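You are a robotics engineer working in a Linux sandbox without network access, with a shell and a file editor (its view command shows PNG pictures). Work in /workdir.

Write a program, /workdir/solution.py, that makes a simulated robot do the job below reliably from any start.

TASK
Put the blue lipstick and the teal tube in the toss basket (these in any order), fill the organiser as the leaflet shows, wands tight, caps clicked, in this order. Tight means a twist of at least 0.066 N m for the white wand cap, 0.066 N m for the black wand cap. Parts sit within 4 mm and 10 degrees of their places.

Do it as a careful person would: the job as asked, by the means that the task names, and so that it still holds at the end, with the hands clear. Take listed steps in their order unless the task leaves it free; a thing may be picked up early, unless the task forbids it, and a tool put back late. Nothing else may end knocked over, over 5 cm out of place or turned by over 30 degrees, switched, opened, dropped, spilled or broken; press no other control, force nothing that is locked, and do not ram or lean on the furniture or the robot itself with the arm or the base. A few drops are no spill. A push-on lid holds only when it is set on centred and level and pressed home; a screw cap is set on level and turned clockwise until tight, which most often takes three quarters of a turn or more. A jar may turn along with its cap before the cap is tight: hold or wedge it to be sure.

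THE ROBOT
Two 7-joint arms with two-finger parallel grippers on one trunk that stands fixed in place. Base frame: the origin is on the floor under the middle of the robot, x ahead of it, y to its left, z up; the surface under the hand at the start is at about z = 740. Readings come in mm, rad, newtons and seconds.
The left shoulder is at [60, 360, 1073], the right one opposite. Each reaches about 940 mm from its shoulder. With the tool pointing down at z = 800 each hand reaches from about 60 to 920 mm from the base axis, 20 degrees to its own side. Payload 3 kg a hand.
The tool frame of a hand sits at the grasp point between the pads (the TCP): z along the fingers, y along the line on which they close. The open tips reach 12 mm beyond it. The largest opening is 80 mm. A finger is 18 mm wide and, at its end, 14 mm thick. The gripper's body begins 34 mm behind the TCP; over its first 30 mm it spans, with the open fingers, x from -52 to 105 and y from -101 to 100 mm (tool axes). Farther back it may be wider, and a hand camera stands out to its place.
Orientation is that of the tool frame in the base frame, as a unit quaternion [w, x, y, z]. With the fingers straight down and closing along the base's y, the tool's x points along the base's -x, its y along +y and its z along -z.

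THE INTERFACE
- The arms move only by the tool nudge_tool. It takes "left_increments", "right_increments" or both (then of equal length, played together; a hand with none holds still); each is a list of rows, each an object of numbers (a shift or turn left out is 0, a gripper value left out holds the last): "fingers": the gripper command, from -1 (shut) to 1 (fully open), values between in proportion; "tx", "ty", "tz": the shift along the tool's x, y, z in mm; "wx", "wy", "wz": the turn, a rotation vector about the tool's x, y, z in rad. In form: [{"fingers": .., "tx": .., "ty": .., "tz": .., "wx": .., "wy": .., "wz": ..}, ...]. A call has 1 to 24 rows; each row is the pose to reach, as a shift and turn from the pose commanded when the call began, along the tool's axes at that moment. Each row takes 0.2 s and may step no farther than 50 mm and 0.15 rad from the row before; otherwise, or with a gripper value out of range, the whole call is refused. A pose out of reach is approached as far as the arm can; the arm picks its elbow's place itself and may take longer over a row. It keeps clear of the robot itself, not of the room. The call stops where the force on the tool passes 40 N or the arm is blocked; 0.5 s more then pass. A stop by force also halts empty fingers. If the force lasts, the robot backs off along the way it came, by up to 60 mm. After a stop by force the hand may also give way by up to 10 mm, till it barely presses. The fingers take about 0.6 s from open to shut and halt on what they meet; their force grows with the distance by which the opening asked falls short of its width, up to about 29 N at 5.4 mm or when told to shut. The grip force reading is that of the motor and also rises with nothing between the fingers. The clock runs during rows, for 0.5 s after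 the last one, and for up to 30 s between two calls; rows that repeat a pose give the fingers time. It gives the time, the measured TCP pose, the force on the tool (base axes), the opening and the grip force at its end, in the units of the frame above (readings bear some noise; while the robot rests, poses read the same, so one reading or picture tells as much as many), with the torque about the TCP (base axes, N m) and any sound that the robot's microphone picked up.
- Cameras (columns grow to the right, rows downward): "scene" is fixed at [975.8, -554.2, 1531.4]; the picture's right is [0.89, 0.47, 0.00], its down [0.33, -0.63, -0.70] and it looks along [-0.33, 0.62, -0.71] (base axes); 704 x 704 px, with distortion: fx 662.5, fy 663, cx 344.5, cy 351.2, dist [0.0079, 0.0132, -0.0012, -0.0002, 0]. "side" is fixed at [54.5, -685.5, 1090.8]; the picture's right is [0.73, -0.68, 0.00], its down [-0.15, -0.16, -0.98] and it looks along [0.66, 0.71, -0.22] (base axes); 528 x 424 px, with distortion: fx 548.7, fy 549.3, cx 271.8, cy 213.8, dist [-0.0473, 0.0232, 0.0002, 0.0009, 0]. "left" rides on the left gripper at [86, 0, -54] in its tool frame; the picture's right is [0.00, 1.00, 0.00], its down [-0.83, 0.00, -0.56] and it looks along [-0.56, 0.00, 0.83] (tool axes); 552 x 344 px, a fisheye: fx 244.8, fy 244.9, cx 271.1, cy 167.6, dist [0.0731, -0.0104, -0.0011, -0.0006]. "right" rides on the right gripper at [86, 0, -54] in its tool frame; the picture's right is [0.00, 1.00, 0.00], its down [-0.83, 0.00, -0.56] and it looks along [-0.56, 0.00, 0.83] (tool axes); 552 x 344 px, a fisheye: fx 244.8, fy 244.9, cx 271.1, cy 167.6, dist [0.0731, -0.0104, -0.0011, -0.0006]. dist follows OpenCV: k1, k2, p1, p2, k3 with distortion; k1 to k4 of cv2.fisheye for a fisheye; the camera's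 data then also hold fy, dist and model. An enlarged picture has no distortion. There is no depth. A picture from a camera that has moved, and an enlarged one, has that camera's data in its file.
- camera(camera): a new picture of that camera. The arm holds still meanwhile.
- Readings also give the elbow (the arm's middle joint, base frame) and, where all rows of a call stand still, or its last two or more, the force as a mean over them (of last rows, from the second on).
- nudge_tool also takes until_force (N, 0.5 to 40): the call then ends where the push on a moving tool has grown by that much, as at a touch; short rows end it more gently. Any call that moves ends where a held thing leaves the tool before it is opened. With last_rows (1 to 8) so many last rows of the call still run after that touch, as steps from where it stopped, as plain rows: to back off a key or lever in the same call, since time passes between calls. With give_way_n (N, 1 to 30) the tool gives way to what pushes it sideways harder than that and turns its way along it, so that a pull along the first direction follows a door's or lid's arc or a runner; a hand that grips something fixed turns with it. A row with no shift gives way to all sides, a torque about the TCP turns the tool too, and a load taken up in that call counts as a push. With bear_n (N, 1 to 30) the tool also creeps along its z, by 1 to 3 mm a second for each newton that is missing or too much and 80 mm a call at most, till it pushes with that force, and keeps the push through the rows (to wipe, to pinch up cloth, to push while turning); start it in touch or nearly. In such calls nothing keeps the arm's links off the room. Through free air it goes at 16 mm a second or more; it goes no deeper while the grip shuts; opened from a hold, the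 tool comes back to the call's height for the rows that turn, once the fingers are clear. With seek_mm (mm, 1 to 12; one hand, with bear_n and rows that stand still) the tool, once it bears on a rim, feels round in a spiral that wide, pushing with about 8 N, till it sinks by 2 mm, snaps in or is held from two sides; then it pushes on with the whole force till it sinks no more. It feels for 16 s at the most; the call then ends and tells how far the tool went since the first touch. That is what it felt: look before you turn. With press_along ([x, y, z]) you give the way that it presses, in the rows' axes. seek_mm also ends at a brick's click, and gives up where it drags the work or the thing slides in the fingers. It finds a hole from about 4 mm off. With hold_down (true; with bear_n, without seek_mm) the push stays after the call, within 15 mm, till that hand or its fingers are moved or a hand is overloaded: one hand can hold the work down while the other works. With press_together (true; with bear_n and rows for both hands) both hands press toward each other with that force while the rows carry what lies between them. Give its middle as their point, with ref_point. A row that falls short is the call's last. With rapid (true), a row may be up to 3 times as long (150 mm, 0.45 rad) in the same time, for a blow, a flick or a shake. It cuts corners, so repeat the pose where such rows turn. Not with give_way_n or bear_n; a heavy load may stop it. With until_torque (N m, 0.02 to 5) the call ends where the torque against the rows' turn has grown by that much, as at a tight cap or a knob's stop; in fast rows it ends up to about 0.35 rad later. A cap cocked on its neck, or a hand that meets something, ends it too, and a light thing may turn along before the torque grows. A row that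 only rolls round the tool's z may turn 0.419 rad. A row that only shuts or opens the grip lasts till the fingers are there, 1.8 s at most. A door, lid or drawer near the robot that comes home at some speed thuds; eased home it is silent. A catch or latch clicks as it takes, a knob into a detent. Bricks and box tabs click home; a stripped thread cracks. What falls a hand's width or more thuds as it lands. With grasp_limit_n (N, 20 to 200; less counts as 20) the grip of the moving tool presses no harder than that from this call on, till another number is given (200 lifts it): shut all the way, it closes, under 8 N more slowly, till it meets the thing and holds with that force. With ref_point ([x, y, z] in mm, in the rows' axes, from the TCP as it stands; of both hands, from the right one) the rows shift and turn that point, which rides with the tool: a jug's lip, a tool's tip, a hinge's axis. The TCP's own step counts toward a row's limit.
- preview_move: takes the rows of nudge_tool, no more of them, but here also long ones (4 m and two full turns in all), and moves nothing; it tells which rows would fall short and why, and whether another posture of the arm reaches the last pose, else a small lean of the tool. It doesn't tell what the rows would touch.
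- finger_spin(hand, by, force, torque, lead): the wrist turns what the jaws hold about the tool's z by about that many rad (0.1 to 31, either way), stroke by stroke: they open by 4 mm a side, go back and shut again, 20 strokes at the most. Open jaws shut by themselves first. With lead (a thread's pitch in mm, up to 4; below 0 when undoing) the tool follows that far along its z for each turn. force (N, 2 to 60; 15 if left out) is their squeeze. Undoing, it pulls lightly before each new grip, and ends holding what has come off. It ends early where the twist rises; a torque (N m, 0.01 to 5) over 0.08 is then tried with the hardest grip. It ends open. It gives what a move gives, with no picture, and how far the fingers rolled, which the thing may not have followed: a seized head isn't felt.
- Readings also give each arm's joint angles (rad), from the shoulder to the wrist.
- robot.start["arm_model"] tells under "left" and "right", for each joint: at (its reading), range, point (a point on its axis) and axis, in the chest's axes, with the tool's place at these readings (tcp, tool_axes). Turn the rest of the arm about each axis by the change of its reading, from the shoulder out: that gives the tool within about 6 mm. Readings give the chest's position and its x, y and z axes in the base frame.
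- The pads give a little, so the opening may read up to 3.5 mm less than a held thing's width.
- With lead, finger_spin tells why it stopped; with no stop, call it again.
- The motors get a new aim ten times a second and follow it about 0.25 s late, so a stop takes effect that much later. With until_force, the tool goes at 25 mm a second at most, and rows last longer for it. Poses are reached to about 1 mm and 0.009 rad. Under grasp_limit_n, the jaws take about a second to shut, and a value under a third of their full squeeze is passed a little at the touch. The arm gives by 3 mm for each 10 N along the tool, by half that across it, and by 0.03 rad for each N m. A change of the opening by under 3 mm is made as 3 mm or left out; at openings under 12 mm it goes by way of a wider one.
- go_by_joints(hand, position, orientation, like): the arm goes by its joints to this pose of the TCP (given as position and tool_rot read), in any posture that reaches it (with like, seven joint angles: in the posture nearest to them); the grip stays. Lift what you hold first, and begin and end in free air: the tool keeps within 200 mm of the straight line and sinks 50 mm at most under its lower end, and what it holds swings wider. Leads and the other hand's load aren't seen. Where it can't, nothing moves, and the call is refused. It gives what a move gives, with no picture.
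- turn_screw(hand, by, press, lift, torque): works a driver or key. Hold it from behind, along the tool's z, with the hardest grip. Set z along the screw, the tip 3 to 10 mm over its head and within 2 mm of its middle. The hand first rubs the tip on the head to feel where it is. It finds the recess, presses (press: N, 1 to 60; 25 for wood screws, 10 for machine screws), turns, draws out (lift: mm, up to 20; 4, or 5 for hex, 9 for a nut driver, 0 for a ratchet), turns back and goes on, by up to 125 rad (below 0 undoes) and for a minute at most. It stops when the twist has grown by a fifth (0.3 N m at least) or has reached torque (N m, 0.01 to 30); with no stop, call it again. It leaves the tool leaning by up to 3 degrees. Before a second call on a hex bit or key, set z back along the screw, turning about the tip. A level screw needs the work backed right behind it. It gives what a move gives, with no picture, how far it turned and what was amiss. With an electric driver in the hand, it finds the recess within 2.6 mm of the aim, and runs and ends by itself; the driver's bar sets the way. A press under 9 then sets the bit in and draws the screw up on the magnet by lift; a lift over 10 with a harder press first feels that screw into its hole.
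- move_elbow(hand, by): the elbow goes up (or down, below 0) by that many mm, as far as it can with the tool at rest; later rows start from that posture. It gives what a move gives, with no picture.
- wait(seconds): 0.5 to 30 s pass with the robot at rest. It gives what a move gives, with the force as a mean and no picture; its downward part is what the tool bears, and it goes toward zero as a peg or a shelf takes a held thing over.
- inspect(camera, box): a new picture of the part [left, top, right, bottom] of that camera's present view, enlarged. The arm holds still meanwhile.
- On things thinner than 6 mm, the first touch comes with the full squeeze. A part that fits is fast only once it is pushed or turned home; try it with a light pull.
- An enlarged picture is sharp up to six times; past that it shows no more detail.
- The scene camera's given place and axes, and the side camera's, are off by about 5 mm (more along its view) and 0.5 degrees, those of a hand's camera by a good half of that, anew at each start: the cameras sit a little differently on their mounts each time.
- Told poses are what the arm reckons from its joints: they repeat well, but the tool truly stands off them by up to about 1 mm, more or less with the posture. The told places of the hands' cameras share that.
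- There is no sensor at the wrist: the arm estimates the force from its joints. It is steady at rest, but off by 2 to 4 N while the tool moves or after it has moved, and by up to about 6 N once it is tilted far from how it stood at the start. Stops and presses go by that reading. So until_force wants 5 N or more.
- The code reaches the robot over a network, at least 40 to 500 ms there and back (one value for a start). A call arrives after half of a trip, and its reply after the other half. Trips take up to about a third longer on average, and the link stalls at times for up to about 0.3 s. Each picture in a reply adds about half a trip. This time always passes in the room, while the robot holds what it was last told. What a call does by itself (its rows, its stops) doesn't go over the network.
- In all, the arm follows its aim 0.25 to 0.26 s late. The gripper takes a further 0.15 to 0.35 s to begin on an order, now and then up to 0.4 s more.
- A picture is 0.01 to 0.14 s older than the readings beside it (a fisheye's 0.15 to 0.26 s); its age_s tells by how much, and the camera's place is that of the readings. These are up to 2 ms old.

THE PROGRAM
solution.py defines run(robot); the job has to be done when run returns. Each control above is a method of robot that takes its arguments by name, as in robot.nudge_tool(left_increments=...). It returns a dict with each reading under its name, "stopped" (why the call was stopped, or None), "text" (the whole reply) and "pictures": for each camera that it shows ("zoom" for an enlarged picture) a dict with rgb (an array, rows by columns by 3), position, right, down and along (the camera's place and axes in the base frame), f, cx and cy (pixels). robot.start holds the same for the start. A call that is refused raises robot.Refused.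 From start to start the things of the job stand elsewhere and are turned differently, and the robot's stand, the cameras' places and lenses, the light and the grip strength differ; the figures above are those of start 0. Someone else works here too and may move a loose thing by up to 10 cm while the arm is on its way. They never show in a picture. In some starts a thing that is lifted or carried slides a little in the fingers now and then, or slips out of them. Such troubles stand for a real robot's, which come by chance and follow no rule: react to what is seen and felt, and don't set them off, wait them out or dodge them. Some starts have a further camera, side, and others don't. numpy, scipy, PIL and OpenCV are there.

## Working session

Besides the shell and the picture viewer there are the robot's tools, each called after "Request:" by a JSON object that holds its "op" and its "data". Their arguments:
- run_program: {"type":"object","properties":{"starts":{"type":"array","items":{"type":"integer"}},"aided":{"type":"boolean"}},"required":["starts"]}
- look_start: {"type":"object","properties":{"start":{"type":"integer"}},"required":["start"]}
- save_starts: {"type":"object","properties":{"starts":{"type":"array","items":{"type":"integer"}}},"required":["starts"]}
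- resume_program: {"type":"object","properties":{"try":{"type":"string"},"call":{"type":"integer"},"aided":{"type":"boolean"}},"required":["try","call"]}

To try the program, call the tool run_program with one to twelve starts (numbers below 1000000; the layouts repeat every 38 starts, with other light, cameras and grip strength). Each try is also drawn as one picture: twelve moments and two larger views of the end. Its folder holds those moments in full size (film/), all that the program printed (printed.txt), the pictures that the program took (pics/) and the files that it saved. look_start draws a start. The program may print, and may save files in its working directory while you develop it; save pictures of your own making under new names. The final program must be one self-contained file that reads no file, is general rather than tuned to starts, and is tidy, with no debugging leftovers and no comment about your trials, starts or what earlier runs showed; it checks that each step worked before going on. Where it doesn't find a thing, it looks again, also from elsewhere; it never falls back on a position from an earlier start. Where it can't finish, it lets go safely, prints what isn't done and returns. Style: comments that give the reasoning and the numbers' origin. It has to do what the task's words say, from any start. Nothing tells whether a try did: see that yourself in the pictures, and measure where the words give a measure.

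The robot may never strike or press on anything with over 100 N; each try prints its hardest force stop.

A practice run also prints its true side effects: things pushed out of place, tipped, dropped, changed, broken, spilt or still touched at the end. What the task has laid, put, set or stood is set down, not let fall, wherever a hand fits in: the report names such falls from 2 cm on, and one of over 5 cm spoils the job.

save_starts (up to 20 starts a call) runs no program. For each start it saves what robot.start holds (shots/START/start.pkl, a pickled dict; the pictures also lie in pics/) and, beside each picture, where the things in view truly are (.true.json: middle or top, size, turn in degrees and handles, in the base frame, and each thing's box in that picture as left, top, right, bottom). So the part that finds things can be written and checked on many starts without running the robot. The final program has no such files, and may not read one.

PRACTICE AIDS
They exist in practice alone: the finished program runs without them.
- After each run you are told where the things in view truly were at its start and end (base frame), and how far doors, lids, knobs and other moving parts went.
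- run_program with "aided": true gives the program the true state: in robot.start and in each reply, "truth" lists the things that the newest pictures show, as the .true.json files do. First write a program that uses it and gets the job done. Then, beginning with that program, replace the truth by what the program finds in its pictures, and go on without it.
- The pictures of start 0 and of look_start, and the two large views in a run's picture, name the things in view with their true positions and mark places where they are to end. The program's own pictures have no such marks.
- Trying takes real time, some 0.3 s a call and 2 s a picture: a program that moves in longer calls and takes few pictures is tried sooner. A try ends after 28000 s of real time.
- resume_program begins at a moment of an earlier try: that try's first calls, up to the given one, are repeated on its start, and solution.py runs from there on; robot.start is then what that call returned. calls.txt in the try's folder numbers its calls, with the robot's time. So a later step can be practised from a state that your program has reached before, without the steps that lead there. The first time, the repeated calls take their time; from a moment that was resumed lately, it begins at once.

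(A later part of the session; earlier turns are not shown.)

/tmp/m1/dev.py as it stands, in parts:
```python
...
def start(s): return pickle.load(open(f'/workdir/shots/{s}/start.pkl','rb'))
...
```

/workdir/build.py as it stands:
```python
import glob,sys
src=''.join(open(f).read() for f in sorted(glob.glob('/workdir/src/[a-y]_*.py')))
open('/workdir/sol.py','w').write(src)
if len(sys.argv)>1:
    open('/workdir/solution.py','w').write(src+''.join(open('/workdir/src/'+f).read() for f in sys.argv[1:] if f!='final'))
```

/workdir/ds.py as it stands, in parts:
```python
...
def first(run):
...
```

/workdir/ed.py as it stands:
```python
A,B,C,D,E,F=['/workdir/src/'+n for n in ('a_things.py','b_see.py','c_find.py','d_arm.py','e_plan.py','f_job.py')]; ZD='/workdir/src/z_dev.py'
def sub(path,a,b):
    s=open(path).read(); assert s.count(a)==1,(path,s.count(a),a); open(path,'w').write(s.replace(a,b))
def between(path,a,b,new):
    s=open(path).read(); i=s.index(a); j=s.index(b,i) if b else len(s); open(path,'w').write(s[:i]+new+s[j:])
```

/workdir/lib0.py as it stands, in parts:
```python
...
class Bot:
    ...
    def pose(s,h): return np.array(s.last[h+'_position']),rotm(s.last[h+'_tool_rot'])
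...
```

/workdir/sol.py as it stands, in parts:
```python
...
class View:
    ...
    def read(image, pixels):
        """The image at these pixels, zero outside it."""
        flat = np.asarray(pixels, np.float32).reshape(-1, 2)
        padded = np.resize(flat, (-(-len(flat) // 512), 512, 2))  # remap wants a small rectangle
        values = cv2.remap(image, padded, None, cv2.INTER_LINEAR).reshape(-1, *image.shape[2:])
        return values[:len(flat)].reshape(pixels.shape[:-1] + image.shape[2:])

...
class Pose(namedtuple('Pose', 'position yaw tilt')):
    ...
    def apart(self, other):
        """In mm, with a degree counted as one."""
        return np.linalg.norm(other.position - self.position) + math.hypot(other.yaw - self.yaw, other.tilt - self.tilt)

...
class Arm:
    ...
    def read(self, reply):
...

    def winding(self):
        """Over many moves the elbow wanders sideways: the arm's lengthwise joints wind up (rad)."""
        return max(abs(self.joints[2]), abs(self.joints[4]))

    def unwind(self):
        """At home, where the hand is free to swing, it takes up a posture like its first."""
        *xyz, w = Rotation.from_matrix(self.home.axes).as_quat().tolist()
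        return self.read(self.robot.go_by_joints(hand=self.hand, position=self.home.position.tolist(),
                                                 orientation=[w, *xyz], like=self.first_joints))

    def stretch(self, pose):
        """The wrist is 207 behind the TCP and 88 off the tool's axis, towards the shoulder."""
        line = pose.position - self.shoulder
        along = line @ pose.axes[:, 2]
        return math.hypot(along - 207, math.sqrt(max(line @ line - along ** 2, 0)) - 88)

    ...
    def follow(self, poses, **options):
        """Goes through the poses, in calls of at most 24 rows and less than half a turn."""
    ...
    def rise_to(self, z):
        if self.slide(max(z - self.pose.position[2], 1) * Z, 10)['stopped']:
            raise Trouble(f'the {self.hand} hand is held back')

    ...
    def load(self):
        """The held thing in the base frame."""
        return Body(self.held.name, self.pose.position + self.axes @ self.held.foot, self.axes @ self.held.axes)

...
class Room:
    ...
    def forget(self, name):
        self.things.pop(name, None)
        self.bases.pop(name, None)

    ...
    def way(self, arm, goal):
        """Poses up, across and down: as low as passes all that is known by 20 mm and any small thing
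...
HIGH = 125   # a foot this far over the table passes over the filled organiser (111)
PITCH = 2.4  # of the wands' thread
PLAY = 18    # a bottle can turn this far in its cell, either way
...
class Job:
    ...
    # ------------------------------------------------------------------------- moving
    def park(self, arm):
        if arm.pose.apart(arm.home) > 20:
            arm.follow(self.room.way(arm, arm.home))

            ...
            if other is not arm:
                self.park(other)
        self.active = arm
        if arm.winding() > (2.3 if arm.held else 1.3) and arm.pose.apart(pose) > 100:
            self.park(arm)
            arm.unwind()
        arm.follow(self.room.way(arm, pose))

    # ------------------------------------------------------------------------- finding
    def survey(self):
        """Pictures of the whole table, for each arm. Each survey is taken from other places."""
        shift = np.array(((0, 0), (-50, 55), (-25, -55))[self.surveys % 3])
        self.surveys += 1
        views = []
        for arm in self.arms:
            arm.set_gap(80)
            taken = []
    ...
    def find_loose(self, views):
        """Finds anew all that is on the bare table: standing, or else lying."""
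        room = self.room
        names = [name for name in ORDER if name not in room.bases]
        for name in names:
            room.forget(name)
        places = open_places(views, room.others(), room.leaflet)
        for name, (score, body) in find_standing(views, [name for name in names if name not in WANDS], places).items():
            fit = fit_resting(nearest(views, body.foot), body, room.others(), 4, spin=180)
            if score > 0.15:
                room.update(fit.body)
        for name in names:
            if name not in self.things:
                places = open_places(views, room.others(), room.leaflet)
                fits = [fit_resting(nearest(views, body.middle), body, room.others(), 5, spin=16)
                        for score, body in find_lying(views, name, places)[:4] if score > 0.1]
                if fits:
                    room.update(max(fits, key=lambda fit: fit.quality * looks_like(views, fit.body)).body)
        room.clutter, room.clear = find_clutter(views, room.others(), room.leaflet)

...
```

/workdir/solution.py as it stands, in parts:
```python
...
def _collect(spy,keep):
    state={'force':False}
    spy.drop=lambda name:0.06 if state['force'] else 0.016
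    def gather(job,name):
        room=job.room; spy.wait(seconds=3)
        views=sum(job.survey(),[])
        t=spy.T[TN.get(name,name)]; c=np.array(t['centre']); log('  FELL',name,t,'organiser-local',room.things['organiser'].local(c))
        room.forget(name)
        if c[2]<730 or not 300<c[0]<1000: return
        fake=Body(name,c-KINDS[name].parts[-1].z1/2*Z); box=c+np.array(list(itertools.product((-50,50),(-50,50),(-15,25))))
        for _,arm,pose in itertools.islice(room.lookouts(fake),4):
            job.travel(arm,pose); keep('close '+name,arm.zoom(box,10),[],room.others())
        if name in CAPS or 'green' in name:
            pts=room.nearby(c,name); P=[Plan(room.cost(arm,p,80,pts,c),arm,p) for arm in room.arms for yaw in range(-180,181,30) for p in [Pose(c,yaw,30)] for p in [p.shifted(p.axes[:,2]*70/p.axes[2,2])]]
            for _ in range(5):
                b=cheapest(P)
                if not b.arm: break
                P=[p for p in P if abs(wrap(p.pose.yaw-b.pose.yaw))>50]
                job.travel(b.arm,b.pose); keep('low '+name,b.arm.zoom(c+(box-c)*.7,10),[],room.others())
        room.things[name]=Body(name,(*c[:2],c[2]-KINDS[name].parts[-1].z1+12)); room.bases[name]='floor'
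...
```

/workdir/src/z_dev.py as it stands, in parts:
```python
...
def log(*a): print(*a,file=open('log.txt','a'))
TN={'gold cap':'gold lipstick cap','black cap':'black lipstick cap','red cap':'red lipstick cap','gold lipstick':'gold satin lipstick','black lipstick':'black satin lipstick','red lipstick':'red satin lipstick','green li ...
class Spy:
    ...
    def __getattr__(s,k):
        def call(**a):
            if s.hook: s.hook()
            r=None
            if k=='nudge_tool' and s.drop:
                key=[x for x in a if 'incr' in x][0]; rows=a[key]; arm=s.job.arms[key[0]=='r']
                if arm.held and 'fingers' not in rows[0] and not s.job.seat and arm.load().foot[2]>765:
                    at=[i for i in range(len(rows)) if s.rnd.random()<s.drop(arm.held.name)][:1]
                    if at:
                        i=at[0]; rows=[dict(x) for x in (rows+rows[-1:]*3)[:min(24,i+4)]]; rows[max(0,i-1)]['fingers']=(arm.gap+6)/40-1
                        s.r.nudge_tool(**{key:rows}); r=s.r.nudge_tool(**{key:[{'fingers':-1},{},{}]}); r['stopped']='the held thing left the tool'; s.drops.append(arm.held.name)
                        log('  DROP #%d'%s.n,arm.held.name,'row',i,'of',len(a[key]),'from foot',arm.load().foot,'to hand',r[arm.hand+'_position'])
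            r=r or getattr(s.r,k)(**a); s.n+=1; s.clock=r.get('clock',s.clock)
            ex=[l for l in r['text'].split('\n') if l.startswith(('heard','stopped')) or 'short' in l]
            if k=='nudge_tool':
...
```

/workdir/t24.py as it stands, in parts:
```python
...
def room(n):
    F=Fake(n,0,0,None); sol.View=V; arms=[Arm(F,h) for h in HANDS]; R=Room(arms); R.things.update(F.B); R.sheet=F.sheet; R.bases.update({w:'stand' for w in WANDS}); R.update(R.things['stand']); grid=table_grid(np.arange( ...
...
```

```bash
cd /workdir && ls runs | tail -30 && cat lg.py mock.py && grep -n "TROUBLE\|unwind\|==" runs/024_start26/log.txt | head -60
```

```text
020_start15
020_start17
020_start18
020_start19
020_start2
020_start3
021_start19
022_start16
022_start23
022_start28
022_start29
022_start34
022_start5
022_start7
023_start0
023_start16
023_start22
023_start23
023_start28
023_start36
023_start5
023_start8
024_start20
024_start21
024_start24
024_start25
024_start26
024_start27
024_start30
024_start31
import sys,re
# lg.py run from to [all]
L=open('/workdir/runs/%s/log.txt'%sys.argv[1]).read().split('\n'); a,b=int(sys.argv[2]),int(sys.argv[3]); n=0
for l in L:
    m=re.search(r'#(\d+)',l)
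    if m: n=int(m.group(1))
    if a<=n<=b and (len(sys.argv)>4 or not l.startswith('      #') or 'heard' in l) and not l.startswith(('FINAL','  File','    ~','    ^')):
        print(re.sub(r'\s+',' ',l.replace("{'until_force': ",'uf').replace('the force on the tool changed by as much','TOUCH').replace('stopped in ',''))[:190])
"""Dry run of the job logic: kinematic robot, true vision.  mock.py [-s slip-prob] [-m move-prob] [-v] starts"""
import sys,time,pickle,random,traceback,numpy as np
import sol; from sol import *
from dev import truth,start
from off import tbodies
LL=pickle.load(open('/workdir/leaflets.pkl','rb'))
class Refused(Exception): pass
class V:
    def __init__(s,p,tool,*a): s.picture=p; s.tool=tool; s.rgb=p['rgb']; s.eye=tool[0]+tool[1]@EYE
    def remount(s,m): pass
    def project(s,p): return np.full(np.shape(p)[:-1]+(2,),100.)
    def shows(s,p): return np.ones(np.shape(p)[:-1],bool)
class Fake:
    Refused=Refused
    def __init__(s,n,slip,move,rnd):
        s.start=start(n%38); s.rnd=rnd; s.slip=slip; s.move=move; B=s.B=tbodies(truth(n%38)); s.calls=0; s.events=[]; s.grips=[]; s.grabbed=0
        B['stand']=Body('stand',B['white wand cap'].point((22.5,0,-12)),B['white wand cap'].axes); B['black wand cap']=wand_in(B['stand'],'black wand cap')
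        s.leaflet=(LL[n%38][n%38 in(7,13,15,22,25,26,28)][0],np.eye(3)); s.sheet=leaflet_points(*s.leaflet); s.first=dict(B)
        s.P={h:np.array(s.start[h+'_position'],float) for h in HANDS}; s.R={h:np.diag([-1.,1,-1]) for h in HANDS}; s.gap={h:80. for h in HANDS}; s.held={}; s.turned={}; s.snapped=set(); s.tight=set()
        s.pic={'rgb':np.full((344,552,3),150,np.uint8)}
    def reply(s,stopped=None,text=''):
        s.calls+=1; r={'stopped':stopped,'text':text,'pictures':{'zoom':s.pic,'left':s.pic,'right':s.pic}}
        for h in HANDS: r.update({h+'_position':s.P[h].copy(),h+'_tool_rot':np.roll(Rotation.from_matrix(s.R[h]).as_quat(),1),h+'_finger_gap':s.gap[h],h+'_joint angles':[0]*7,h+'_ft_force':[0,0,0],h+'_moment':[0,0,0]})
        return r
    def wait(s,**k): return s.reply()
    camera=inspect=wait
    def floor(s,b):
        if b.lying: return TABLE+GIRTH,None
        for n,o in s.B.items():
            if n==b.name: continue
            if b.name in WANDS and 'cream' in n and np.linalg.norm((o.foot-b.foot)[:2])<3: return o.foot[2]+SEAT-3.7*min(s.turned.get(b.name,0),540)/540,n
            if b.name in CAPS and 'lipstick' in n and np.linalg.norm((o.foot-b.foot)[:2])<3: return o.foot[2]+32,n
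        for n,z in(('stand',12),('organiser',10),('basket',2)):
            if s.B[n].distance(np.r_[b.foot[:2],TABLE+5])<0: return TABLE+z,n
        return TABLE,None
    def spot(s,b,r):
        for _ in range(200):
            p=np.r_[b.foot[:2]+[s.rnd.uniform(-r,r),s.rnd.uniform(-r,r)],TABLE+GIRTH*b.lying]; c=resting(b.name,p,s.rnd.uniform(-180,180),b.lying)
            if p[0]>350 and not under_leaflet(s.leaflet,c.skin,0).any() and all(o.distance(c.skin).min()>1 for n,o in s.B.items() if n!=b.name): return c
    def nudge_tool(s,left_increments=None,right_increments=None,until_force=None,until_torque=None,grasp_limit_n=None):
        h='left' if left_increments else 'right'; rows=left_increments or right_increments; P0,R0=s.P[h].copy(),s.R[h].copy(); text=''; assert 1<=len(rows)<=24
        arm=s.job.arms[HANDS.index(h)]
        for row in rows:
            P=P0+R0@[row.get(k,0) for k in('tx','ty','tz')]; R=R0@Rotation.from_rotvec([row.get(k,0) for k in('wx','wy','wz')]).as_matrix()
            assert np.linalg.norm(P-s.P[h])<=50 and Rotation.from_matrix(R.T@s.R[h]).magnitude()<=.15,'row too long'
            if 'fingers' in row:
                assert -1<=row['fingers']<=1; g=40*(row['fingers']+1)
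                if h in s.held and g>s.gap[h]:
                    b=s.B[s.held.pop(h).name]; z,base=s.floor(b)
                    if b.foot[2]-z>3: s.events.append('DROP %s %.0f'%(b.name,b.foot[2]-z))
                    s.B[b.name]=resting(b.name,(*b.foot[:2],z),b.yaw,b.lying) if b.name!='stand' else b
                if g==0 and h not in s.held:
                    n=min(s.B,key=lambda n:s.B[n].distance(P+5*R[:,2])+5*(n in('basket','organiser','stand')))
                    if s.B[n].distance(P+5*R[:,2])<4:
                        b=s.B[n]; s.held[h]=Body(n,(b.foot-P)@R,R.T@b.axes); g=b.kind.width-.6; s.grabbed=s.calls; s.grips.append(n)
                        s.lose=s.calls+s.rnd.randint(3,6) if s.rnd.random()<s.slip and s.floor(b)[1] in(None,'stand') else -1
                    else: s.events.append('MISS')
                if g or h not in s.held: s.gap[h]=g
            stop=None
            if h in s.held:
                H=s.held[h]; b=Body(H.name,P+R@H.foot,R@H.axes); z,base=s.floor(b); old=s.B[H.name]
                if H.name in WANDS and base and 'cream' in base and b.foot[2]<z+3:
                    s.turned[H.name]=s.turned.get(H.name,0)+wrap(old.yaw-b.yaw)
                    if s.turned[H.name]>558: s.tight.add(H.name); stop='torque' if until_torque else None
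                elif b.foot[2]<z-1.5 and not until_force: s.events.append('RAM '+H.name)
                if b.foot[2]<z and until_force:
                    P=P+(z-b.foot[2])*Z; b=b.moved((z-b.foot[2])*Z); stop='touch'
                    if H.name in CAPS and base and until_force>15 and H.name not in s.snapped: text='heard: snap'; s.snapped.add(H.name)
                s.B[H.name]=b
                if H.name=='stand':
                    for w in WANDS:
                        if old.distance(s.B[w].foot)<0: s.B[w]=wand_in(b,w)
                if s.calls==s.lose:
                    del s.held[h]; s.gap[h]=0; s.B[H.name]=s.spot(resting(H.name,b.foot,0,True),70) or s.spot(resting(H.name,b.foot,0,True),150); stop='the held thing left the tool'; s.events.append('slip '+H.name)
            hooked=h not in s.held and s.B['organiser'].distance(s.P[h]+10*R[:,2])<0 or h not in s.held and s.B['organiser'].distance(P+10*R[:,2])<0
            if hooked and abs(P[2]-s.P[h][2])<.3:
                s.B['organiser']=s.B['organiser'].moved((P-s.P[h])*(1,1,0))
                for n,o in s.B.items():
                    if n!='organiser' and s.B['organiser'].distance(o.skin).min()<0: s.events.append('DRAGHIT '+n)
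            s.P[h],s.R[h]=P,R
            pose=Pose(P,arm.pose.yaw+wrap(bearing(R[:,1])-90-arm.pose.yaw),math.degrees(math.atan2(-R[2,0],-R[2,2])))
            if arm.stretch(pose)>722 or abs(arm.twist(pose))>170: s.events.append('REACH %d %d'%(arm.stretch(pose),arm.twist(pose)))
            if P[2]<1010:
                me=s.held[h].name if h in s.held else None
                for n,o in s.B.items():
                    if n!=me and np.linalg.norm(o.foot-P)<300 and not(me=='stand' and n in WANDS) and not(n=='organiser' and not me and s.B[n].distance(P+14*R[:,2])<0 and not any(s.floor(b)[1]=='organiser' for k,b in s.B.items() if k in LOOSE)):
                        if clearances(pose,hand_boxes(s.gap[h]),o.skin).min()<-.5: s.events.append('HIT %s #%d box %d'%(n,s.calls-s.grabbed,clearances(pose,hand_boxes(s.gap[h]),o.skin).argmin()))
                        if me and n not in(s.floor(s.B[me])[1],'organiser' if me in WANDS or me in CAPS else '') and np.linalg.norm(o.foot-s.B[me].foot)<150 and o.distance(s.B[me].skin).min()<-.5 and not(n=='basket' and me in TOSS): s.events.append('LOADHIT '+n)
                if clearances(pose,hand_boxes(s.gap[h]),s.sheet).min()<-3: s.events.append('HIT leaflet')
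            if stop: return s.reply(stop,text)
        return s.reply(None,text)
def stub(F):
    G=sol.__dict__; B=F.B
    def fit(views,body,others,reach,spin=4,head_start=0):
        t=B[body.name]
        if F.move and len(views)==1 and reach==8 and body.name in LOOSE and F.floor(t)[1] is None and body.name not in [b.name for b in F.held.values()] and F.rnd.random()<F.move: t=B[body.name]=F.spot(t,70) or t; F.events.append('moved '+t.name)
        if body.kind.period and not t.lying and not body.lying: t=resting(t.name,t.foot,body.yaw+wrap(t.yaw-body.yaw,body.kind.period))
        return Fit(t,.8,[]) if np.linalg.norm(t.middle-body.middle)<1.4*reach and t.lying==body.lying else Fit(body,.1,[])
    grid=table_grid(np.arange(370,900,10.),np.arange(-350,500,10.)).reshape(-1,3); grid=grid[~under_leaflet(F.leaflet,grid,40)]
    G.update(View=V,fit_resting=fit,fit_held=lambda v,load,o,p:Fit(load,.8,[]),find_big=lambda v,n,c,k:[(1,B[n])],calibrate=lambda v,o:(np.zeros(6),o),facing_front=lambda v,o:o,
        find_stand=lambda *a:Fit(B['stand'],.8,[]),fit_big=lambda v,n,*a:Fit(B[n],.8,[]),fit_stand=lambda v,b,o,r:fit(v,b,o,r),find_leaflet=lambda v:F.leaflet,open_places=lambda *a:grid,looks_like=lambda v,b:.7*(np.linalg.norm(B[b.name].middle-b.middle)<4),
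        find_standing=lambda v,names,*a:{n:(.6,B[n]) for n in names if not B[n].lying and F.floor(B[n])[1] is None},find_lying=lambda v,n,*a:[(.6,B[n])]*B[n].lying,
        find_clutter=lambda *a:(np.zeros((0,3)),grid),area_in_basket=lambda v,n,b:300*(F.floor(B[n])[1]=='basket'))
def go(n,slip,move,verbose):
    F=Fake(n,slip,move,random.Random(n)); stub(F); t0=time.time(); legs=[]
    init=Job.__init__; route=Room.route
    def i2(j,r): init(j,r); F.job=j
    def r2(room,name,*a):
        g,p=route(room,name,*a)
        if room is F.job.room and p.arm and (p.cost>4 or verbose): legs.append('%s>%s %s%d:%.1f'%(name,'lie' if g.lying else g.base,p.arm.hand[0],p.pose.tilt,p.cost))
        return g,p
    Job.__init__=i2; Room.route=r2; out=[]; sol.print=lambda *a:out.append(' '.join(map(str,a)))
    try: sol.run(F)
    except Trouble as e: out.append('END '+str(e))
    except Exception: out.append(traceback.format_exc()[-700:])
    finally: Job.__init__=init; Room.route=route
    ok=[x for x in ORDER if F.floor(F.B[x])[1]==BASES[x] and (x not in WANDS or x in F.tight) and (x not in CAPS or x in F.snapped)]
    off={x:round(np.linalg.norm(F.B[x].foot-F.first[x].foot)) for x in('stand','organiser') if np.linalg.norm(F.B[x].foot-F.first[x].foot)>2}
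    print(n,'%d/15'%len(ok),F.calls,'calls %.0fs'%(time.time()-t0),off or '',list(dict.fromkeys(F.events))[:12],'extra',[g for g in dict.fromkeys(F.grips) if F.grips.count(g)>1 and g not in WANDS],list(dict.fromkeys(legs)),[o for o in dict.fromkeys(out) if 'slipped' not in o and 'not seen where' not in o and 'All is' not in o],flush=True)
if __name__=='__main__':
    a=sys.argv[1:]; opt=lambda k:float(a.pop(a.index(k)+1)) if k in a else 0
    slip,move=opt('-s'),opt('-m')
    for n in a:
        if n[0]!='-': go(int(n),slip,move,'-v' in a)
55:  TROUBLE #88 the blue lipstick slipped out of the fingers
226:  TROUBLE #293 the brown lip cream slipped out of the fingers
315:  unwind #414 left [-0.003, -0.834, -0.473, 2.84, -0.389, 1.11, -0.152] []
332:  TROUBLE #431 the left arm fell short of a pose
343:  unwind #442 left [-0.007, -0.834, -0.473, 2.841, -0.384, 1.107, -0.161] []
486:  TROUBLE #574 the red lipstick slipped out of the fingers
563:  TROUBLE #683 the gold lipstick is not seen where it was
568:  TROUBLE #686 the gold lipstick is not seen where it was
576:  TROUBLE #689 the gold cap slipped out of the fingers
608:  TROUBLE #760 the left arm fell short of a pose
610:  TROUBLE #763 the left arm fell short of a pose
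615:  TROUBLE #768 the left arm fell short of a pose
622:  TROUBLE #776 the left arm fell short of a pose
```

```bash
cd /workdir && python lg.py 024_start26 685 780 a | cut -c1-210; python lg.py 024_start26 400 445 a | cut -c1-210
```

```text
 #686 examine_load gold cap q 0.82 shift [-0.1 0.1 0.4] err [-0.7 0.5 -0.6] dyaw -0 ttilt 1 like 0.95
 TROUBLE #686 the gold lipstick is not seen where it was
 #686 examine gold lipstick q 0.33 shift [ 0.4 0.2 -0. ] err [155.4 -54.7 10. ] dyaw -0 ttilt 0 like 0.01
 #686 examine organiser q 0.87 shift [-0.2 0.3 -0. ] err [-0.9 0.6 -0. ] dyaw -1 ttilt 0 
 #687 l 2 rows [525.5, 62.5, 866.2] y-38 F [-1.9, 0.4, -3.9] M 0.06 gap 19.1 J 0.9 -0.3 0.2 -0.3 e1349 
 #688 l 6 rows uf6} [526.2, 62.5, 859.1] y-38 F [-0.9, 1.4, -1.6] M 0.02 gap 19.1 J 0.8 -0.3 0.3 -0.3 e1346 
 DROP #688 gold cap row 0 of 4 from foot [526.1 63.1 819.6] to hand [526.4, 63.6, 853.5]
 #689 l 4 rows uf6} [526.4, 63.6, 853.5] y-38 F [-2.5, 1.2, -0.1] M 0.0 gap 0.0 J 0.8 -0.2 0.3 -0.3 e1343 
 ~~ #689 slid gold lipstick cap [ 0.6 -1.8 -64.3] tilt 0 expected 1 foot z 814 held 18s
 TROUBLE #689 the gold cap slipped out of the fingers
 SKIP gold cap the gold cap slipped out of the fingers
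 #691 l 3 rows f=-0.40 [526.4, 63.6, 853.6] y-38 F [-2.4, 1.2, -0.2] M -0.01 gap 24.0 J 0.8 -0.2 0.3 -0.3 e1343 
 #692 l 9 rows [525.8, 63.4, 940.3] y-38 F [1.7, 0.6, -3.3] M 0.06 gap 24.0 J 0.9 -0.3 0.1 -0.2 e1374 
 #694 l 3 rows f=1.00 [525.9, 63.5, 940.2] y-38 F [1.7, 0.9, -3.3] M 0.06 gap 79.6 J 0.9 -0.3 0.1 -0.2 e1374 
 #695 l 11 rows [420.1, 184.3, 1000.0] y-0 F [1.6, 2.6, -2.3] M 0.07 gap 79.6 J 0.8 -0.4 -0.2 0.6 e1394 
 #698 l 11 rows [649.9, 185.6, 999.9] y0 F [0.7, 2.0, -2.5] M 0.23 gap 79.6 J 0.7 -0.4 0.2 0.2 e1354 
 #701 l 18 rows [700.3, 385.1, 1000.2] y-90 F [2.7, 1.4, -2.7] M 0.23 gap 79.6 J 0.3 -0.4 0.1 -1.7 e1340 
 #704 l 24 rows [699.9, 385.3, 999.7] y69 F [1.2, 0.5, -1.9] M 0.29 gap 79.6 J 0.6 -0.8 0.4 0.9 e1330 
 #705 l 6 rows [700.0, 384.8, 1000.0] y90 F [-1.1, 1.7, -2.7] M 0.15 gap 79.6 J 0.7 -0.8 0.4 1.3 e1328 
 #708 l 17 rows [650.8, 495.1, 1000.5] y-0 F [-0.4, 1.6, -1.5] M 0.21 gap 79.6 J 0.4 -0.7 0.2 -0.4 e1354 
 #711 l 11 rows [419.2, 495.1, 1000.3] y-0 F [-1.2, 1.2, -3.4] M -0.01 gap 79.6 J 0.3 -0.7 -0.4 -0.1 e1382 
 #714 r 3 rows f=1.00 [330.5, -500.2, 1030.5] y0 F [-2.6, 1.2, -1.2] M 0.25 gap 79.8 J -0.7 0.2 0.2 -0.6 e1354 
 #715 l 8 rows [330.4, 500.1, 1029.5] y-0 F [0.6, 0.8, -3.2] M 0.29 gap 79.6 J 0.1 -0.6 -0.5 -0.1 e1328 
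 #716 r 12 rows [421.4, -215.1, 999.1] y-0 F [-1.5, 0.4, 0.4] M -0.03 gap 79.8 J -0.5 0.8 0.5 0.0 e1369 
 #719 r 11 rows [649.8, -215.1, 999.9] y0 F [-1.3, 0.0, -0.8] M 0.25 gap 79.8 J -0.6 0.9 -0.4 0.5 e1346 
 #722 r 18 rows [700.0, -94.2, 999.6] y-90 F [-1.5, 0.7, -1.0] M -0.07 gap 79.8 J 0.1 0.3 -0.2 2.1 e1305 
 #725 r 24 rows [700.2, -95.2, 999.9] y69 F [-1.1, 1.6, -0.3] M 0.07 gap 79.8 J -0.2 0.7 -0.5 -0.6 e1291 
 #726 r 6 rows [700.2, -95.1, 999.8] y90 F [-0.4, 1.4, -0.9] M 0.14 gap 79.8 J -0.2 0.8 -0.5 -0.9 e1286 
 #729 r 17 rows [650.1, 25.0, 999.8] y0 F [0.7, 0.8, -1.0] M -0.07 gap 79.8 J 0.1 0.6 -0.4 0.8 e1288 
 #732 r 11 rows [419.6, 25.6, 1000.2] y-0 F [0.4, 0.6, -0.8] M -0.05 gap 79.8 J 0.1 0.7 -0.0 0.8 e1387 
 FELL gold cap {'name': 'gold lipstick cap', 'centre': [527.0, 62.0, 772.0], 'size': [20.0, 20.0, 44.0], 'yaw': -76.0, 'tilt': 0, 'foot_top_z': [750.0, 794.0]} organiser-local [-59.6 -18.2 3
 #735 r 17 rows [331.3, -499.8, 1030.8] y-0 F [0.1, 1.0, 0.7] M 0.11 gap 79.8 J -0.4 -0.1 -0.1 -0.4 e1357 
 #736 l 17 rows [528.5, 62.3, 890.3] y-60 F [1.2, 1.6, -3.4] M 0.24 gap 79.6 J 0.9 -0.3 0.2 -0.6 e1351 
 #739 l 14 rows [526.8, 62.5, 890.3] y-120 F [0.4, 1.3, -3.2] M -0.01 gap 79.6 J 0.7 -0.2 0.1 -1.6 e1352 
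 #742 l 22 rows [527.7, 61.6, 890.0] y0 F [-0.2, 0.8, -3.0] M 0.2 gap 79.6 J 1.1 -0.5 0.3 0.4 e1349 
 #745 l 24 rows [527.5, 62.1, 889.9] y-159 F [0.3, -0.7, -3.5] M 0.18 gap 79.6 J 0.6 -0.1 0.0 -2.2 e1353 
 #746 l 6 rows [526.4, 61.7, 890.4] y-180 F [0.1, 0.2, -1.4] M -0.03 gap 79.6 J 0.6 0.0 0.0 -2.6 e1353 
 #749 l 22 rows [507.7, 97.7, 842.2] y-60 F [0.0, 1.4, -3.3] M -0.04 gap 79.6 J 0.5 0.1 1.7 -2.1 e1347 
 #753 l 13 rows [547.1, 96.6, 842.1] y-120 F [0.5, 3.8, -3.2] M 0.14 gap 79.6 J 0.4 -0.0 0.7 -2.3 e1322 
 #756 l 21 rows [486.4, 62.1, 842.4] y-0 F [1.6, -0.4, -0.4] M 0.26 gap 79.6 J 1.3 -0.5 2.6 -1.7 e1297 
 #759 l 17 rows [418.2, 253.0, 934.2] y-0 F [-0.2, -1.0, -2.0] M 0.07 gap 79.6 J 0.6 -0.2 2.9 -2.5 e1387 ['left hand out of reach, approached as far as the arm can: row 8 (row 8']
 TROUBLE #760 the left arm fell short of a pose
 #761 l 12 rows [394.3, 320.2, 958.3] y-0 F [-0.7, -0.4, -0.9] M 0.12 gap 79.6 J 1.0 -0.8 2.9 -2.7 e1394 ['left hand out of reach, approached as far as the arm can: row 4 (row 4']
 TROUBLE #763 the left arm fell short of a pose
 SKIP black cap the left arm fell short of a pose
 #765 l 3 rows f=1.00 [394.3, 320.6, 958.3] y-0 F [-0.7, -0.3, -0.8] M 0.09 gap 79.6 J 1.0 -0.8 2.9 -2.7 e1394 
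 #766 l 1 rows [394.4, 320.8, 959.5] y-0 F [0.4, -0.8, -1.1] M 0.0 gap 79.6 J 1.0 -0.8 2.9 -2.7 e1394 
 #767 l 10 rows [393.2, 323.5, 959.6] y-0 F [-0.3, -0.4, -1.7] M -0.02 gap 79.6 J 1.0 -0.8 2.9 -2.7 e1394 ['left hand out of reach, approached as far as the arm can: row 3 (row 3']
 TROUBLE #768 the left arm fell short of a pose
 SKIP red cap the left arm fell short of a pose
 #770 l 3 rows f=1.00 [393.2, 323.5, 959.6] y-0 F [-0.2, -0.4, -1.7] M -0.02 gap 79.6 J 1.0 -0.8 2.9 -2.7 e1394 
 #771 l 1 rows [393.5, 323.6, 960.3] y-0 F [0.5, -0.2, -1.8] M -0.07 gap 79.6 J 1.0 -0.8 2.8 -2.7 e1395 
 #773 l 3 rows f=1.00 [393.5, 323.7, 960.2] y-0 F [0.4, -0.4, -1.8] M -0.09 gap 79.6 J 1.0 -0.8 2.8 -2.7 e1395 
 #774 l 1 rows [393.3, 323.7, 961.7] y-0 F [-0.3, 0.5, -2.1] M -0.02 gap 79.6 J 1.0 -0.7 2.8 -2.7 e1395 
 #775 l 10 rows [393.0, 323.8, 960.6] y-0 F [-0.6, 0.4, -1.4] M -0.11 gap 79.6 J 1.0 -0.7 2.8 -2.7 e1395 ['left hand out of reach, approached as far as the arm can: row 3 (row 3']
 TROUBLE #776 the left arm fell short of a pose
END done 0 776 1467.7

 #400 examine_load black wand cap q 0.80 shift [ 0.2 0.1 -0.8] like 0.19
 #400 examine purple lip cream q 0.53 shift [-0. -0.7 -0. ] err [-1.4 -1.6 -0. ] dyaw 0 ttilt 0 like 0.02
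 #401 r 2 rows [515.9, -31.8, 906.6] y52 F [-0.7, 0.7, -0.2] M 0.05 gap 18.4 J -0.1 0.7 -0.4 -0.0 e1345 
 #402 r 3 rows uf6} [516.4, -33.1, 903.1] y52 F [-1.3, 0.9, -0.4] M 0.05 gap 18.4 J -0.1 0.7 -0.4 -0.0 e1343 
 #403 r 2 rows uf6} [515.8, -32.3, 900.9] y52 F [-0.3, 1.8, 0.1] M 0.01 gap 18.4 J -0.1 0.7 -0.4 -0.0 e1343 
 #404 r 2 rows uf6} [516.0, -32.2, 897.9] y52 F [-1.0, 2.5, -0.2] M -0.01 gap 18.4 J -0.1 0.7 -0.4 -0.0 e1342 
 #405 r 2 rows uf6} [516.1, -32.3, 895.2] y52 F [-1.1, 1.6, -1.3] M 0.0 gap 18.4 J -0.1 0.7 -0.4 -0.0 e1340 
 #406 r 2 rows uf6} [515.9, -31.9, 893.0] y52 F [-0.4, 1.5, 0.5] M -0.01 gap 18.4 J -0.1 0.8 -0.4 -0.0 e1338 
 #407 r 2 rows uf6} [516.7, -32.0, 890.9] y52 F [-1.1, 0.5, -0.5] M -0.04 gap 18.4 J -0.1 0.7 -0.4 0.0 e1337 
 #408 r 18 rows uf6} [516.9, -32.2, 845.8] y52 F [-2.1, 0.2, 0.7] M 0.09 gap 18.4 J -0.0 0.7 -0.5 0.1 e1317 ['row 18 (right hand): the force on the tool changed by as mu']
 lower (0, 0) above -1.1 tip off [ 0.8 -0.2] yaw 52 tilt -1 
 #409 r 3 rows f=-0.39 [516.9, -32.2, 845.8] y52 F [-2.0, 0.2, 0.2] M 0.08 gap 24.4 J -0.0 0.7 -0.5 0.1 e1317 
 #410 r 4 rows [516.4, -32.2, 878.9] y52 F [-0.4, 2.5, -0.6] M 0.12 gap 24.4 J -0.1 0.7 -0.4 0.0 e1333 
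 #412 examine black wand cap q 0.69 shift [-0.4 -0.2 -0. ] like 0.34
 #413 r 17 rows [328.7, -499.5, 1031.7] y0 F [-1.4, -0.1, -1.0] M 0.08 gap 24.4 J -0.7 0.2 0.2 -0.6 e1354 
 unwind #414 left [-0.003, -0.834, -0.473, 2.84, -0.389, 1.11, -0.152] []
 #415 l 10 rows [424.5, 370.7, 890.9] y-30 F [0.5, 2.1, -4.1] M 0.3 gap 79.6 J 0.5 -0.5 -0.2 -0.4 e1397 
 #417 examine gold lipstick q 0.88 shift [ 0. -0. -0.] err [-0.8 1.1 0. ] dyaw 0 ttilt 0 like 0.65
 grip gold lipstick left [425.2 372.1 793. ] yaw -72 tilt 35 cost 1.0
 #418 l 3 rows f=-0.26 [424.5, 370.7, 890.9] y-30 F [0.4, 2.2, -4.1] M 0.29 gap 29.8 J 0.5 -0.5 -0.2 -0.4 e1397 
 #419 l 13 rows [425.1, 371.8, 832.9] y-72 F [-0.3, 1.6, -3.6] M 0.05 gap 29.8 J 1.4 -1.8 0.1 -1.8 e1323 
 #421 examine gold lipstick q 0.87 shift [ 0. 1.1 -0. ] err [-0.8 2.1 -0. ] dyaw -0 ttilt 0 like 0.75
 #422 l 1 rows [425.9, 373.2, 831.0] y-72 F [-0.4, 0.4, -4.0] M 0.01 gap 29.8 J 1.4 -1.8 0.1 -1.8 e1323 
 #423 l 8 rows uf8} [425.6, 371.3, 793.0] y-72 F [-0.8, -1.7, -1.3] M 0.35 gap 29.8 J 1.6 -2.0 0.1 -1.9 e1297 
 #424 l 3 rows {'grasp_limit_n': 200} f=-1.00 [425.4, 372.3, 793.0] y-72 F [-0.5, -1.9, -1.1] M 0.37 gap 14.2 J 1.6 -2.0 0.1 -1.9 e1297 
 gripped True 14.2
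 #426 l 3 rows [425.7, 372.5, 812.4] y-72 F [1.9, 0.0, -2.6] M -0.24 gap 14.2 J 1.5 -1.9 0.1 -1.8 e1311 
 put to organiser [526.4 60.6 750. ]
 #427 l 13 rows [461.9, 109.8, 919.1] y-38 F [-0.6, 2.0, -1.1] M -0.07 gap 14.2 J 2.4 -1.7 0.7 -0.8 e1375 
 #429 examine_load gold lipstick q 0.76 shift [-0.5 0.2 0. ] err [-1.6 0.8 0. ] dyaw -0 ttilt 0 like 0.25
 #429 examine organiser q 0.70 shift [ 0.2 2.1 -0. ] err [-0.1 1. -0. ] dyaw -0 ttilt 0 
 #430 l 9 rows [527.5, 63.6, 856.1] y-38 F [-2.2, -1.0, -1.2] M 0.3 gap 14.2 J 2.9 -2.1 0.9 -1.3 e1285 ['left hand out of reach, approached as far as the arm can: row 8 (row 8']
 TROUBLE #431 the left arm fell short of a pose
 SKIP gold lipstick the left arm fell short of a pose
 #433 l 9 rows [527.4, 63.8, 939.5] y-38 F [1.2, 1.6, -2.5] M -0.18 gap 14.2 J 2.9 -2.1 1.6 -1.7 e1351 
 put to None [370. 120. 740.]
 #434 l 14 rows [371.3, 119.5, 821.8] y-98 F [-0.4, 3.0, -0.8] M 0.01 gap 14.2 J 1.7 -1.1 1.7 -2.6 e1357 
 #435 l 13 rows uf6} [370.9, 119.7, 792.9] y-98 F [3.4, 2.4, -2.6] M -0.27 gap 14.2 J 1.6 -1.0 1.8 -2.6 e1333 ['row 12 (left hand): the force on the tool changed by as muc']
 lower (0, 0) above -0.1 tip off [ 0.9 -0.1] yaw -98 tilt 36 err [-0.3 2. -0.1] dyaw -0 ttilt 0
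 #436 l 3 rows f=-0.49 [370.9, 119.7, 792.9] y-98 F [3.4, 2.4, -2.7] M -0.27 gap 20.2 J 1.6 -1.0 1.8 -2.6 e1333 
 #437 l 5 rows [371.0, 119.6, 836.1] y-98 F [-0.6, 2.0, -4.2] M 0.23 gap 20.2 J 1.8 -1.2 1.6 -2.5 e1371 
 #440 examine gold lipstick q 0.86 shift [-0.6 -0.2 -0. ] err [-0.6 1.7 -0. ] dyaw 0 ttilt 0 like 0.80
 #441 l 19 rows [327.9, 499.4, 1030.1] y0 F [1.0, -0.7, -2.3] M 0.14 gap 20.2 J -1.6 1.0 0.9 -1.3 e1191 
 unwind #442 left [-0.007, -0.834, -0.473, 2.841, -0.384, 1.107, -0.161] []
 #443 l 12 rows [536.6, 364.3, 889.2] y-30 F [1.2, -1.4, -1.7] M 0.15 gap 20.2 J 0.5 -0.5 0.1 -0.6 e1378 
 #445 examine black lipstick q 0.83 shift [ 0.2 -0.5 0. ] err [-0.5 -0.2 0. ] dyaw -0 ttilt 0 like 0.58
 grip black lipstick left [537.5 363.8 793. ] yaw -45 tilt 30 cost 1.0
```

```bash
cd /workdir && python - <<'E'
import pickle,numpy as np
from dev import start
s=start(0)
m=s['arm_model']
np.set_printoptions(precision=2,suppress=True,linewidth=200)
for h in m:
    print(h)
    for k,v in m[h].items(): print(k,np.array(v))
E
cat runs/024_start26/printed.txt; ls runs/024_start26
```

```text
left
at [ 0.18 -0.11  0.13  2.36  0.02  0.88  0.3 ]
range [[-2.86  2.86]
 [-1.73  1.73]
 [-2.86  2.86]
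 [ 0.1   3.04]
 [-2.86  2.86]
 [-0.58  3.12]
 [-3.65  2.08]]
point [[ 60.  360.    0. ]
 [ 60.  360.    0. ]
 [ 27.3 365.8 314.2]
 [105.4 340.9 322.8]
 [438.6 237.5 142.4]
 [438.6 237.5 142.4]
 [522.7 211.8  35.3]]
axis [[ 0.    0.   -1.  ]
 [ 0.18  0.98  0.  ]
 [ 0.1  -0.02 -0.99]
 [ 0.3   0.95  0.01]
 [-0.74  0.23  0.64]
 [ 0.29  0.96 -0.  ]
 [ 0.    0.    1.  ]]
slides [False False False False False False False]
tcp [522.6 211.8 -64.7]
tool_axes [[-1.  0.  0.]
 [ 0.  1.  0.]
 [-0.  0. -1.]]
right
at [ 0.29 -0.13  0.1   2.4   0.02  0.87  0.38]
range [[-2.86  2.86]
 [-1.73  1.73]
 [-2.86  2.86]
 [ 0.1   3.04]
 [-2.86  2.86]
 [-0.58  3.12]
 [-3.65  2.08]]
point [[  60.  -360.     0. ]
 [  60.  -360.     0. ]
 [  20.2 -371.8  313.3]
 [  95.9 -340.7  324. ]
 [ 418.5 -211.5  141. ]
 [ 418.5 -211.5  141. ]
 [ 500.2 -179.2   33.9]]
axis [[ 0.    0.    1.  ]
 [-0.28  0.96  0.  ]
 [-0.13 -0.04  0.99]
 [-0.38  0.93 -0.01]
 [ 0.71  0.28 -0.64]
 [-0.37  0.93 -0.  ]
 [-0.   -0.   -1.  ]]
slides [False False False False False False False]
tcp [ 500.2 -179.2  -66.1]
tool_axes [[-1. -0.  0.]
 [-0.  1. -0.]
 [-0. -0. -1.]]
Not done: blue lipstick, teal tube, pink lip cream, orange lip cream, purple lip cream, brown lip cream, white wand cap, black wand cap, gold lipstick, black lipstick, red lipstick, green lipstick, gold cap, black cap, red cap.
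done 0/15 calls 776 real 1506 cpu 77
calls.txt
film
film.png
kept.pkl
log.txt
pics
printed.txt
solution.py
```

```bash
cd /workdir && python - <<'E'
from ed import *
between(D,"    def winding(self):","    def stretch(self, pose):",'''    def winding(self):
        """Near the shoulder the arm's three lengthwise joints wind up; each ends at 2.86 rad."""
        return max(map(abs, self.joints[:5:2]))

    def unwind(self):
        """From high up, where the hand is free to swing, it goes home into a posture like its first."""
        *xyz, w = Rotation.from_matrix(self.home.axes).as_quat().tolist()
        reply = self.robot.go_by_joints(hand=self.hand, position=self.home.position.tolist(),
                                        orientation=[w, *xyz], like=self.first_joints)
        self.pose = self.home
        self.read(reply)

''')
between(F,"    def park(self, arm):","    # ------------------------------------------------------------------------- finding",'''    def try_way(self, arm, pose):
        """Tells whether the arm got there with its joints well clear of their ends."""
        try:
            arm.follow(self.room.way(arm, pose))
        except Blocked:
            if arm.winding() < WOUND:
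                raise
        return arm.winding() < WOUND

    def park(self, arm):
        if arm.pose.apart(arm.home) > 20 and not self.try_way(arm, arm.home):
            arm.rise_to(arm.home.position[2])
        if arm.winding() > 1.3:
            arm.unwind()

    def travel(self, arm, pose):
        """One arm works at a time, while the other waits at its home. An arm that has wound up
        goes by way of its home too, to unwind; with a load, only when it must."""
        for other in self.arms:
            if other is not arm:
                self.park(other)
        self.active = arm
        if arm.winding() > 1.5 and not arm.held and arm.pose.apart(pose) > 100:
            self.park(arm)
        if not self.try_way(arm, pose):
            self.park(arm)
            arm.follow(self.room.way(arm, pose))

''')
sub(F,"PITCH = 2.4","WOUND = 2.6  # rad: a joint this far round has too little left for the next move\nPITCH = 2.4")
sub(ZD,"arm.load().foot[2]>765","arm.load().foot[2]>755")
P='/workdir/src/z_drop.txt'
sub(P,"        t=spy.T[TN.get(name,name)]; c=","        room.forget(name)\n        if TN.get(name,name) not in spy.T: return log('  FELL unknown',name)\n        t=spy.T[TN.get(name,name)]; c=")
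sub(P,"spy.drop=lambda name:0.06 if state['force'] else 0.016","spy.drop=lambda name:0.06 if state['force'] else 0.03")
E
python build.py z_dev.py z_drop.txt && grep -h "TROUBLE.*slipped" -B3 runs/017_start1/log.txt runs/017_start3/log.txt runs/020_start14/log.txt runs/023_start23/log.txt runs/024_start24/log.txt runs/024_start27/log.txt | cut -c1-200 | grep -v "DROP" | head -60
```

```text
      #164 r 7 rows {'until_force': 8}  [750.5, -62.0, 830.0] y79 F [0.4, -0.6, 1.5] M 0.11 gap 29.3 J 0.0 0.6 -0.6 -0.7 e1174 
      #165 r 3 rows {'grasp_limit_n': 200} f=-1.00 [750.4, -62.2, 829.7] y79 F [0.3, -0.8, 1.7] M 0.11 gap 18.6 J 0.0 0.6 -0.6 -0.7 e1174 
      #167 r 3 rows   [750.5, -62.5, 850.6] y79 F [-1.6, -1.1, -0.2] M -0.06 gap 0.0 J 0.0 0.6 -0.6 -0.7 e1184 ['stopped in row 3 (right hand): the held thing left the tool; the comma']
  TROUBLE #167 the orange lip cream slipped out of the fingers
--
  put to basket [ 668.2 -229.2  742. ]
      #109 l 18 rows   [735.3, 34.4, 918.2] y-34 F [-1.8, 0.6, 0.2] M -0.06 gap 8.6 J 0.4 0.1 0.1 -0.2 e1279 ['heard: thud', 'stopped in row 10 (left hand): the held thing left the tool; the comma']
   ~~ #109 slid teal tube [ -36.2   71.3 -155. ] tilt 98 expected 0 foot z 860 held 3s
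  TROUBLE #109 the teal tube slipped out of the fingers
--
  put to None [ 390.  -120.   749.7]
      #299 l 24 rows   [443.8, -75.7, 889.7] y-153 F [0.5, -0.9, 1.6] M -0.17 gap 16.3 J 0.3 0.5 0.1 -2.0 e1325 ['heard: thud', 'stopped in row 20 (left hand): the held thing left the tool; the comma'
   ~~ #299 slid teal tube [133.2  20.  -60.1] tilt 97 expected 90 foot z 883 held 4s
  TROUBLE #299 the teal tube slipped out of the fingers
--
      #172 r 2 rows {'until_force': 6}  [685.7, -53.3, 858.9] y-264 F [-1.4, -0.5, 1.5] M -0.02 gap 17.8 J 0.0 0.5 -0.5 -1.0 e1245 
   ~~ #172 slid orange lip cream [ -0.    1.3 -19.3] tilt 1 expected 0 foot z 768 held 18s
  TROUBLE #172 the orange lip cream slipped out of the fingers
--
      #324 r 2 rows {'until_force': 6}  [724.0, -50.8, 893.4] y-264 F [-1.1, 0.4, 0.5] M 0.0 gap 0.0 J 0.3 0.2 -0.1 -1.2 e1242 
   ~~ #324 slid white wand cap [  1.5   0.9 -47.4] tilt 0 expected 0 foot z 812 held 19s
  TROUBLE #324 the white wand cap slipped out of the fingers
--
      #437 l 2 rows {'until_force': 6}  [719.6, -5.5, 830.3] y-94 F [0.7, -1.2, 4.1] M -0.09 gap 0.0 J 0.6 -0.2 0.2 -1.2 e1190 
   ~~ #437 slid gold satin lipstick [ -1.8  -0.5 -27. ] tilt 0 expected 0 foot z 778 held 14s
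  TROUBLE #437 the gold lipstick slipped out of the fingers
--
      #616 r 6 rows {'until_force': 6}  [720.3, -3.0, 857.9] y85 F [-2.5, -0.7, 1.7] M -0.01 gap 0.0 J 0.8 -0.5 0.4 -1.2 e1196 
   ~~ #616 slid gold lipstick cap [ -1.2   0.8 -36.1] tilt 0 expected 0 foot z 819 held 14s
  TROUBLE #616 the gold cap slipped out of the fingers
--
  put to black lipstick [679.7  -9.9 782. ]
      #709 l 15 rows   [678.2, -11.0, 905.7] y26 F [-0.3, -0.4, -0.5] M -0.13 gap 0.0 J 1.1 -0.7 0.6 0.7 e1231 ['heard: thud', 'stopped in row 13 (left hand): the held thing left the tool; the comma']
   ~~ #709 slid black lipstick cap [  26.1   55.9 -136.2] tilt 87 expected 0 foot z 866 held 3s
  TROUBLE #709 the black cap slipped out of the fingers
--
      #733 l 6 rows {'until_force': 6}  [639.8, -14.8, 858.8] y-124 F [0.5, -0.6, -0.2] M 0.0 gap 0.0 J 0.7 -0.2 0.4 -1.9 e1261 
   ~~ #733 slid red lipstick cap [ -0.6  -0.9 -36.9] tilt 0 expected 0 foot z 819 held 16s
  TROUBLE #733 the red cap slipped out of the fingers
--
      #210 l 2 rows {'until_force': 6}  [625.7, 30.5, 822.5] y-86 F [0.6, 0.0, 1.8] M -0.01 gap 6.3 J 0.2 0.5 -0.6 -0.6 e1249 
   ~~ #210 slid purple lip cream [ -0.   -1.7 -19.7] tilt 1 expected 0 foot z 770 held 17s
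  TROUBLE #210 the purple lip cream slipped out of the fingers
--
  put to organiser [627.7  -9.2 750. ]
      #284 r 10 rows   [521.3, -76.7, 931.5] y82 F [-1.4, 0.1, -1.1] M -0.07 gap 0.0 J 0.4 0.2 -0.0 -0.8 e1368 ['stopped in row 4 (right hand): the held thing left the tool; the comma']
   ~~ #284 slid brown lip cream [  -6.4  -58.2 -137.1] tilt 92 expected 0 foot z 842 held 1s
  TROUBLE #284 the brown lip cream slipped out of the fingers
--
    #334 examine purple lip cream q 0.60 shift [ 0.2 -1.3  0. ] err [ 0.3 -1.6  0. ] dyaw 4 ttilt 0 like 0.05
      #335 r 2 rows   [625.8, 30.5, 918.2] y-266 F [-0.2, 0.8, -0.2] M 0.01 gap 0.0 J 0.4 0.3 -0.2 -0.9 e1288 
  TROUBLE #335 the black wand cap slipped out of the fingers
--
      #421 l 2 rows {'until_force': 6}  [573.7, 106.9, 819.4] y4 F [1.1, 1.2, -1.8] M -0.05 gap 10.9 J 1.2 -0.6 0.6 0.2 e1289 
   ~~ #421 slid gold satin lipstick [  2.5   0.9 -14.7] tilt 4 expected 1 foot z 766 held 19s
  TROUBLE #421 the gold lipstick slipped out of the fingers
--
      #561 r 7 rows   [584.3, -12.8, 848.7] y-266 F [-1.5, 0.6, -0.6] M -0.11 gap 0.0 J 0.3 0.3 0.0 -1.1 e1302 
   ~~ #561 slid green satin lipstick [-18.5   1.6  -8.7] tilt 0 expected 0 foot z 779 held 10s
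  TROUBLE #561 the green lipstick slipped out of the fingers
```

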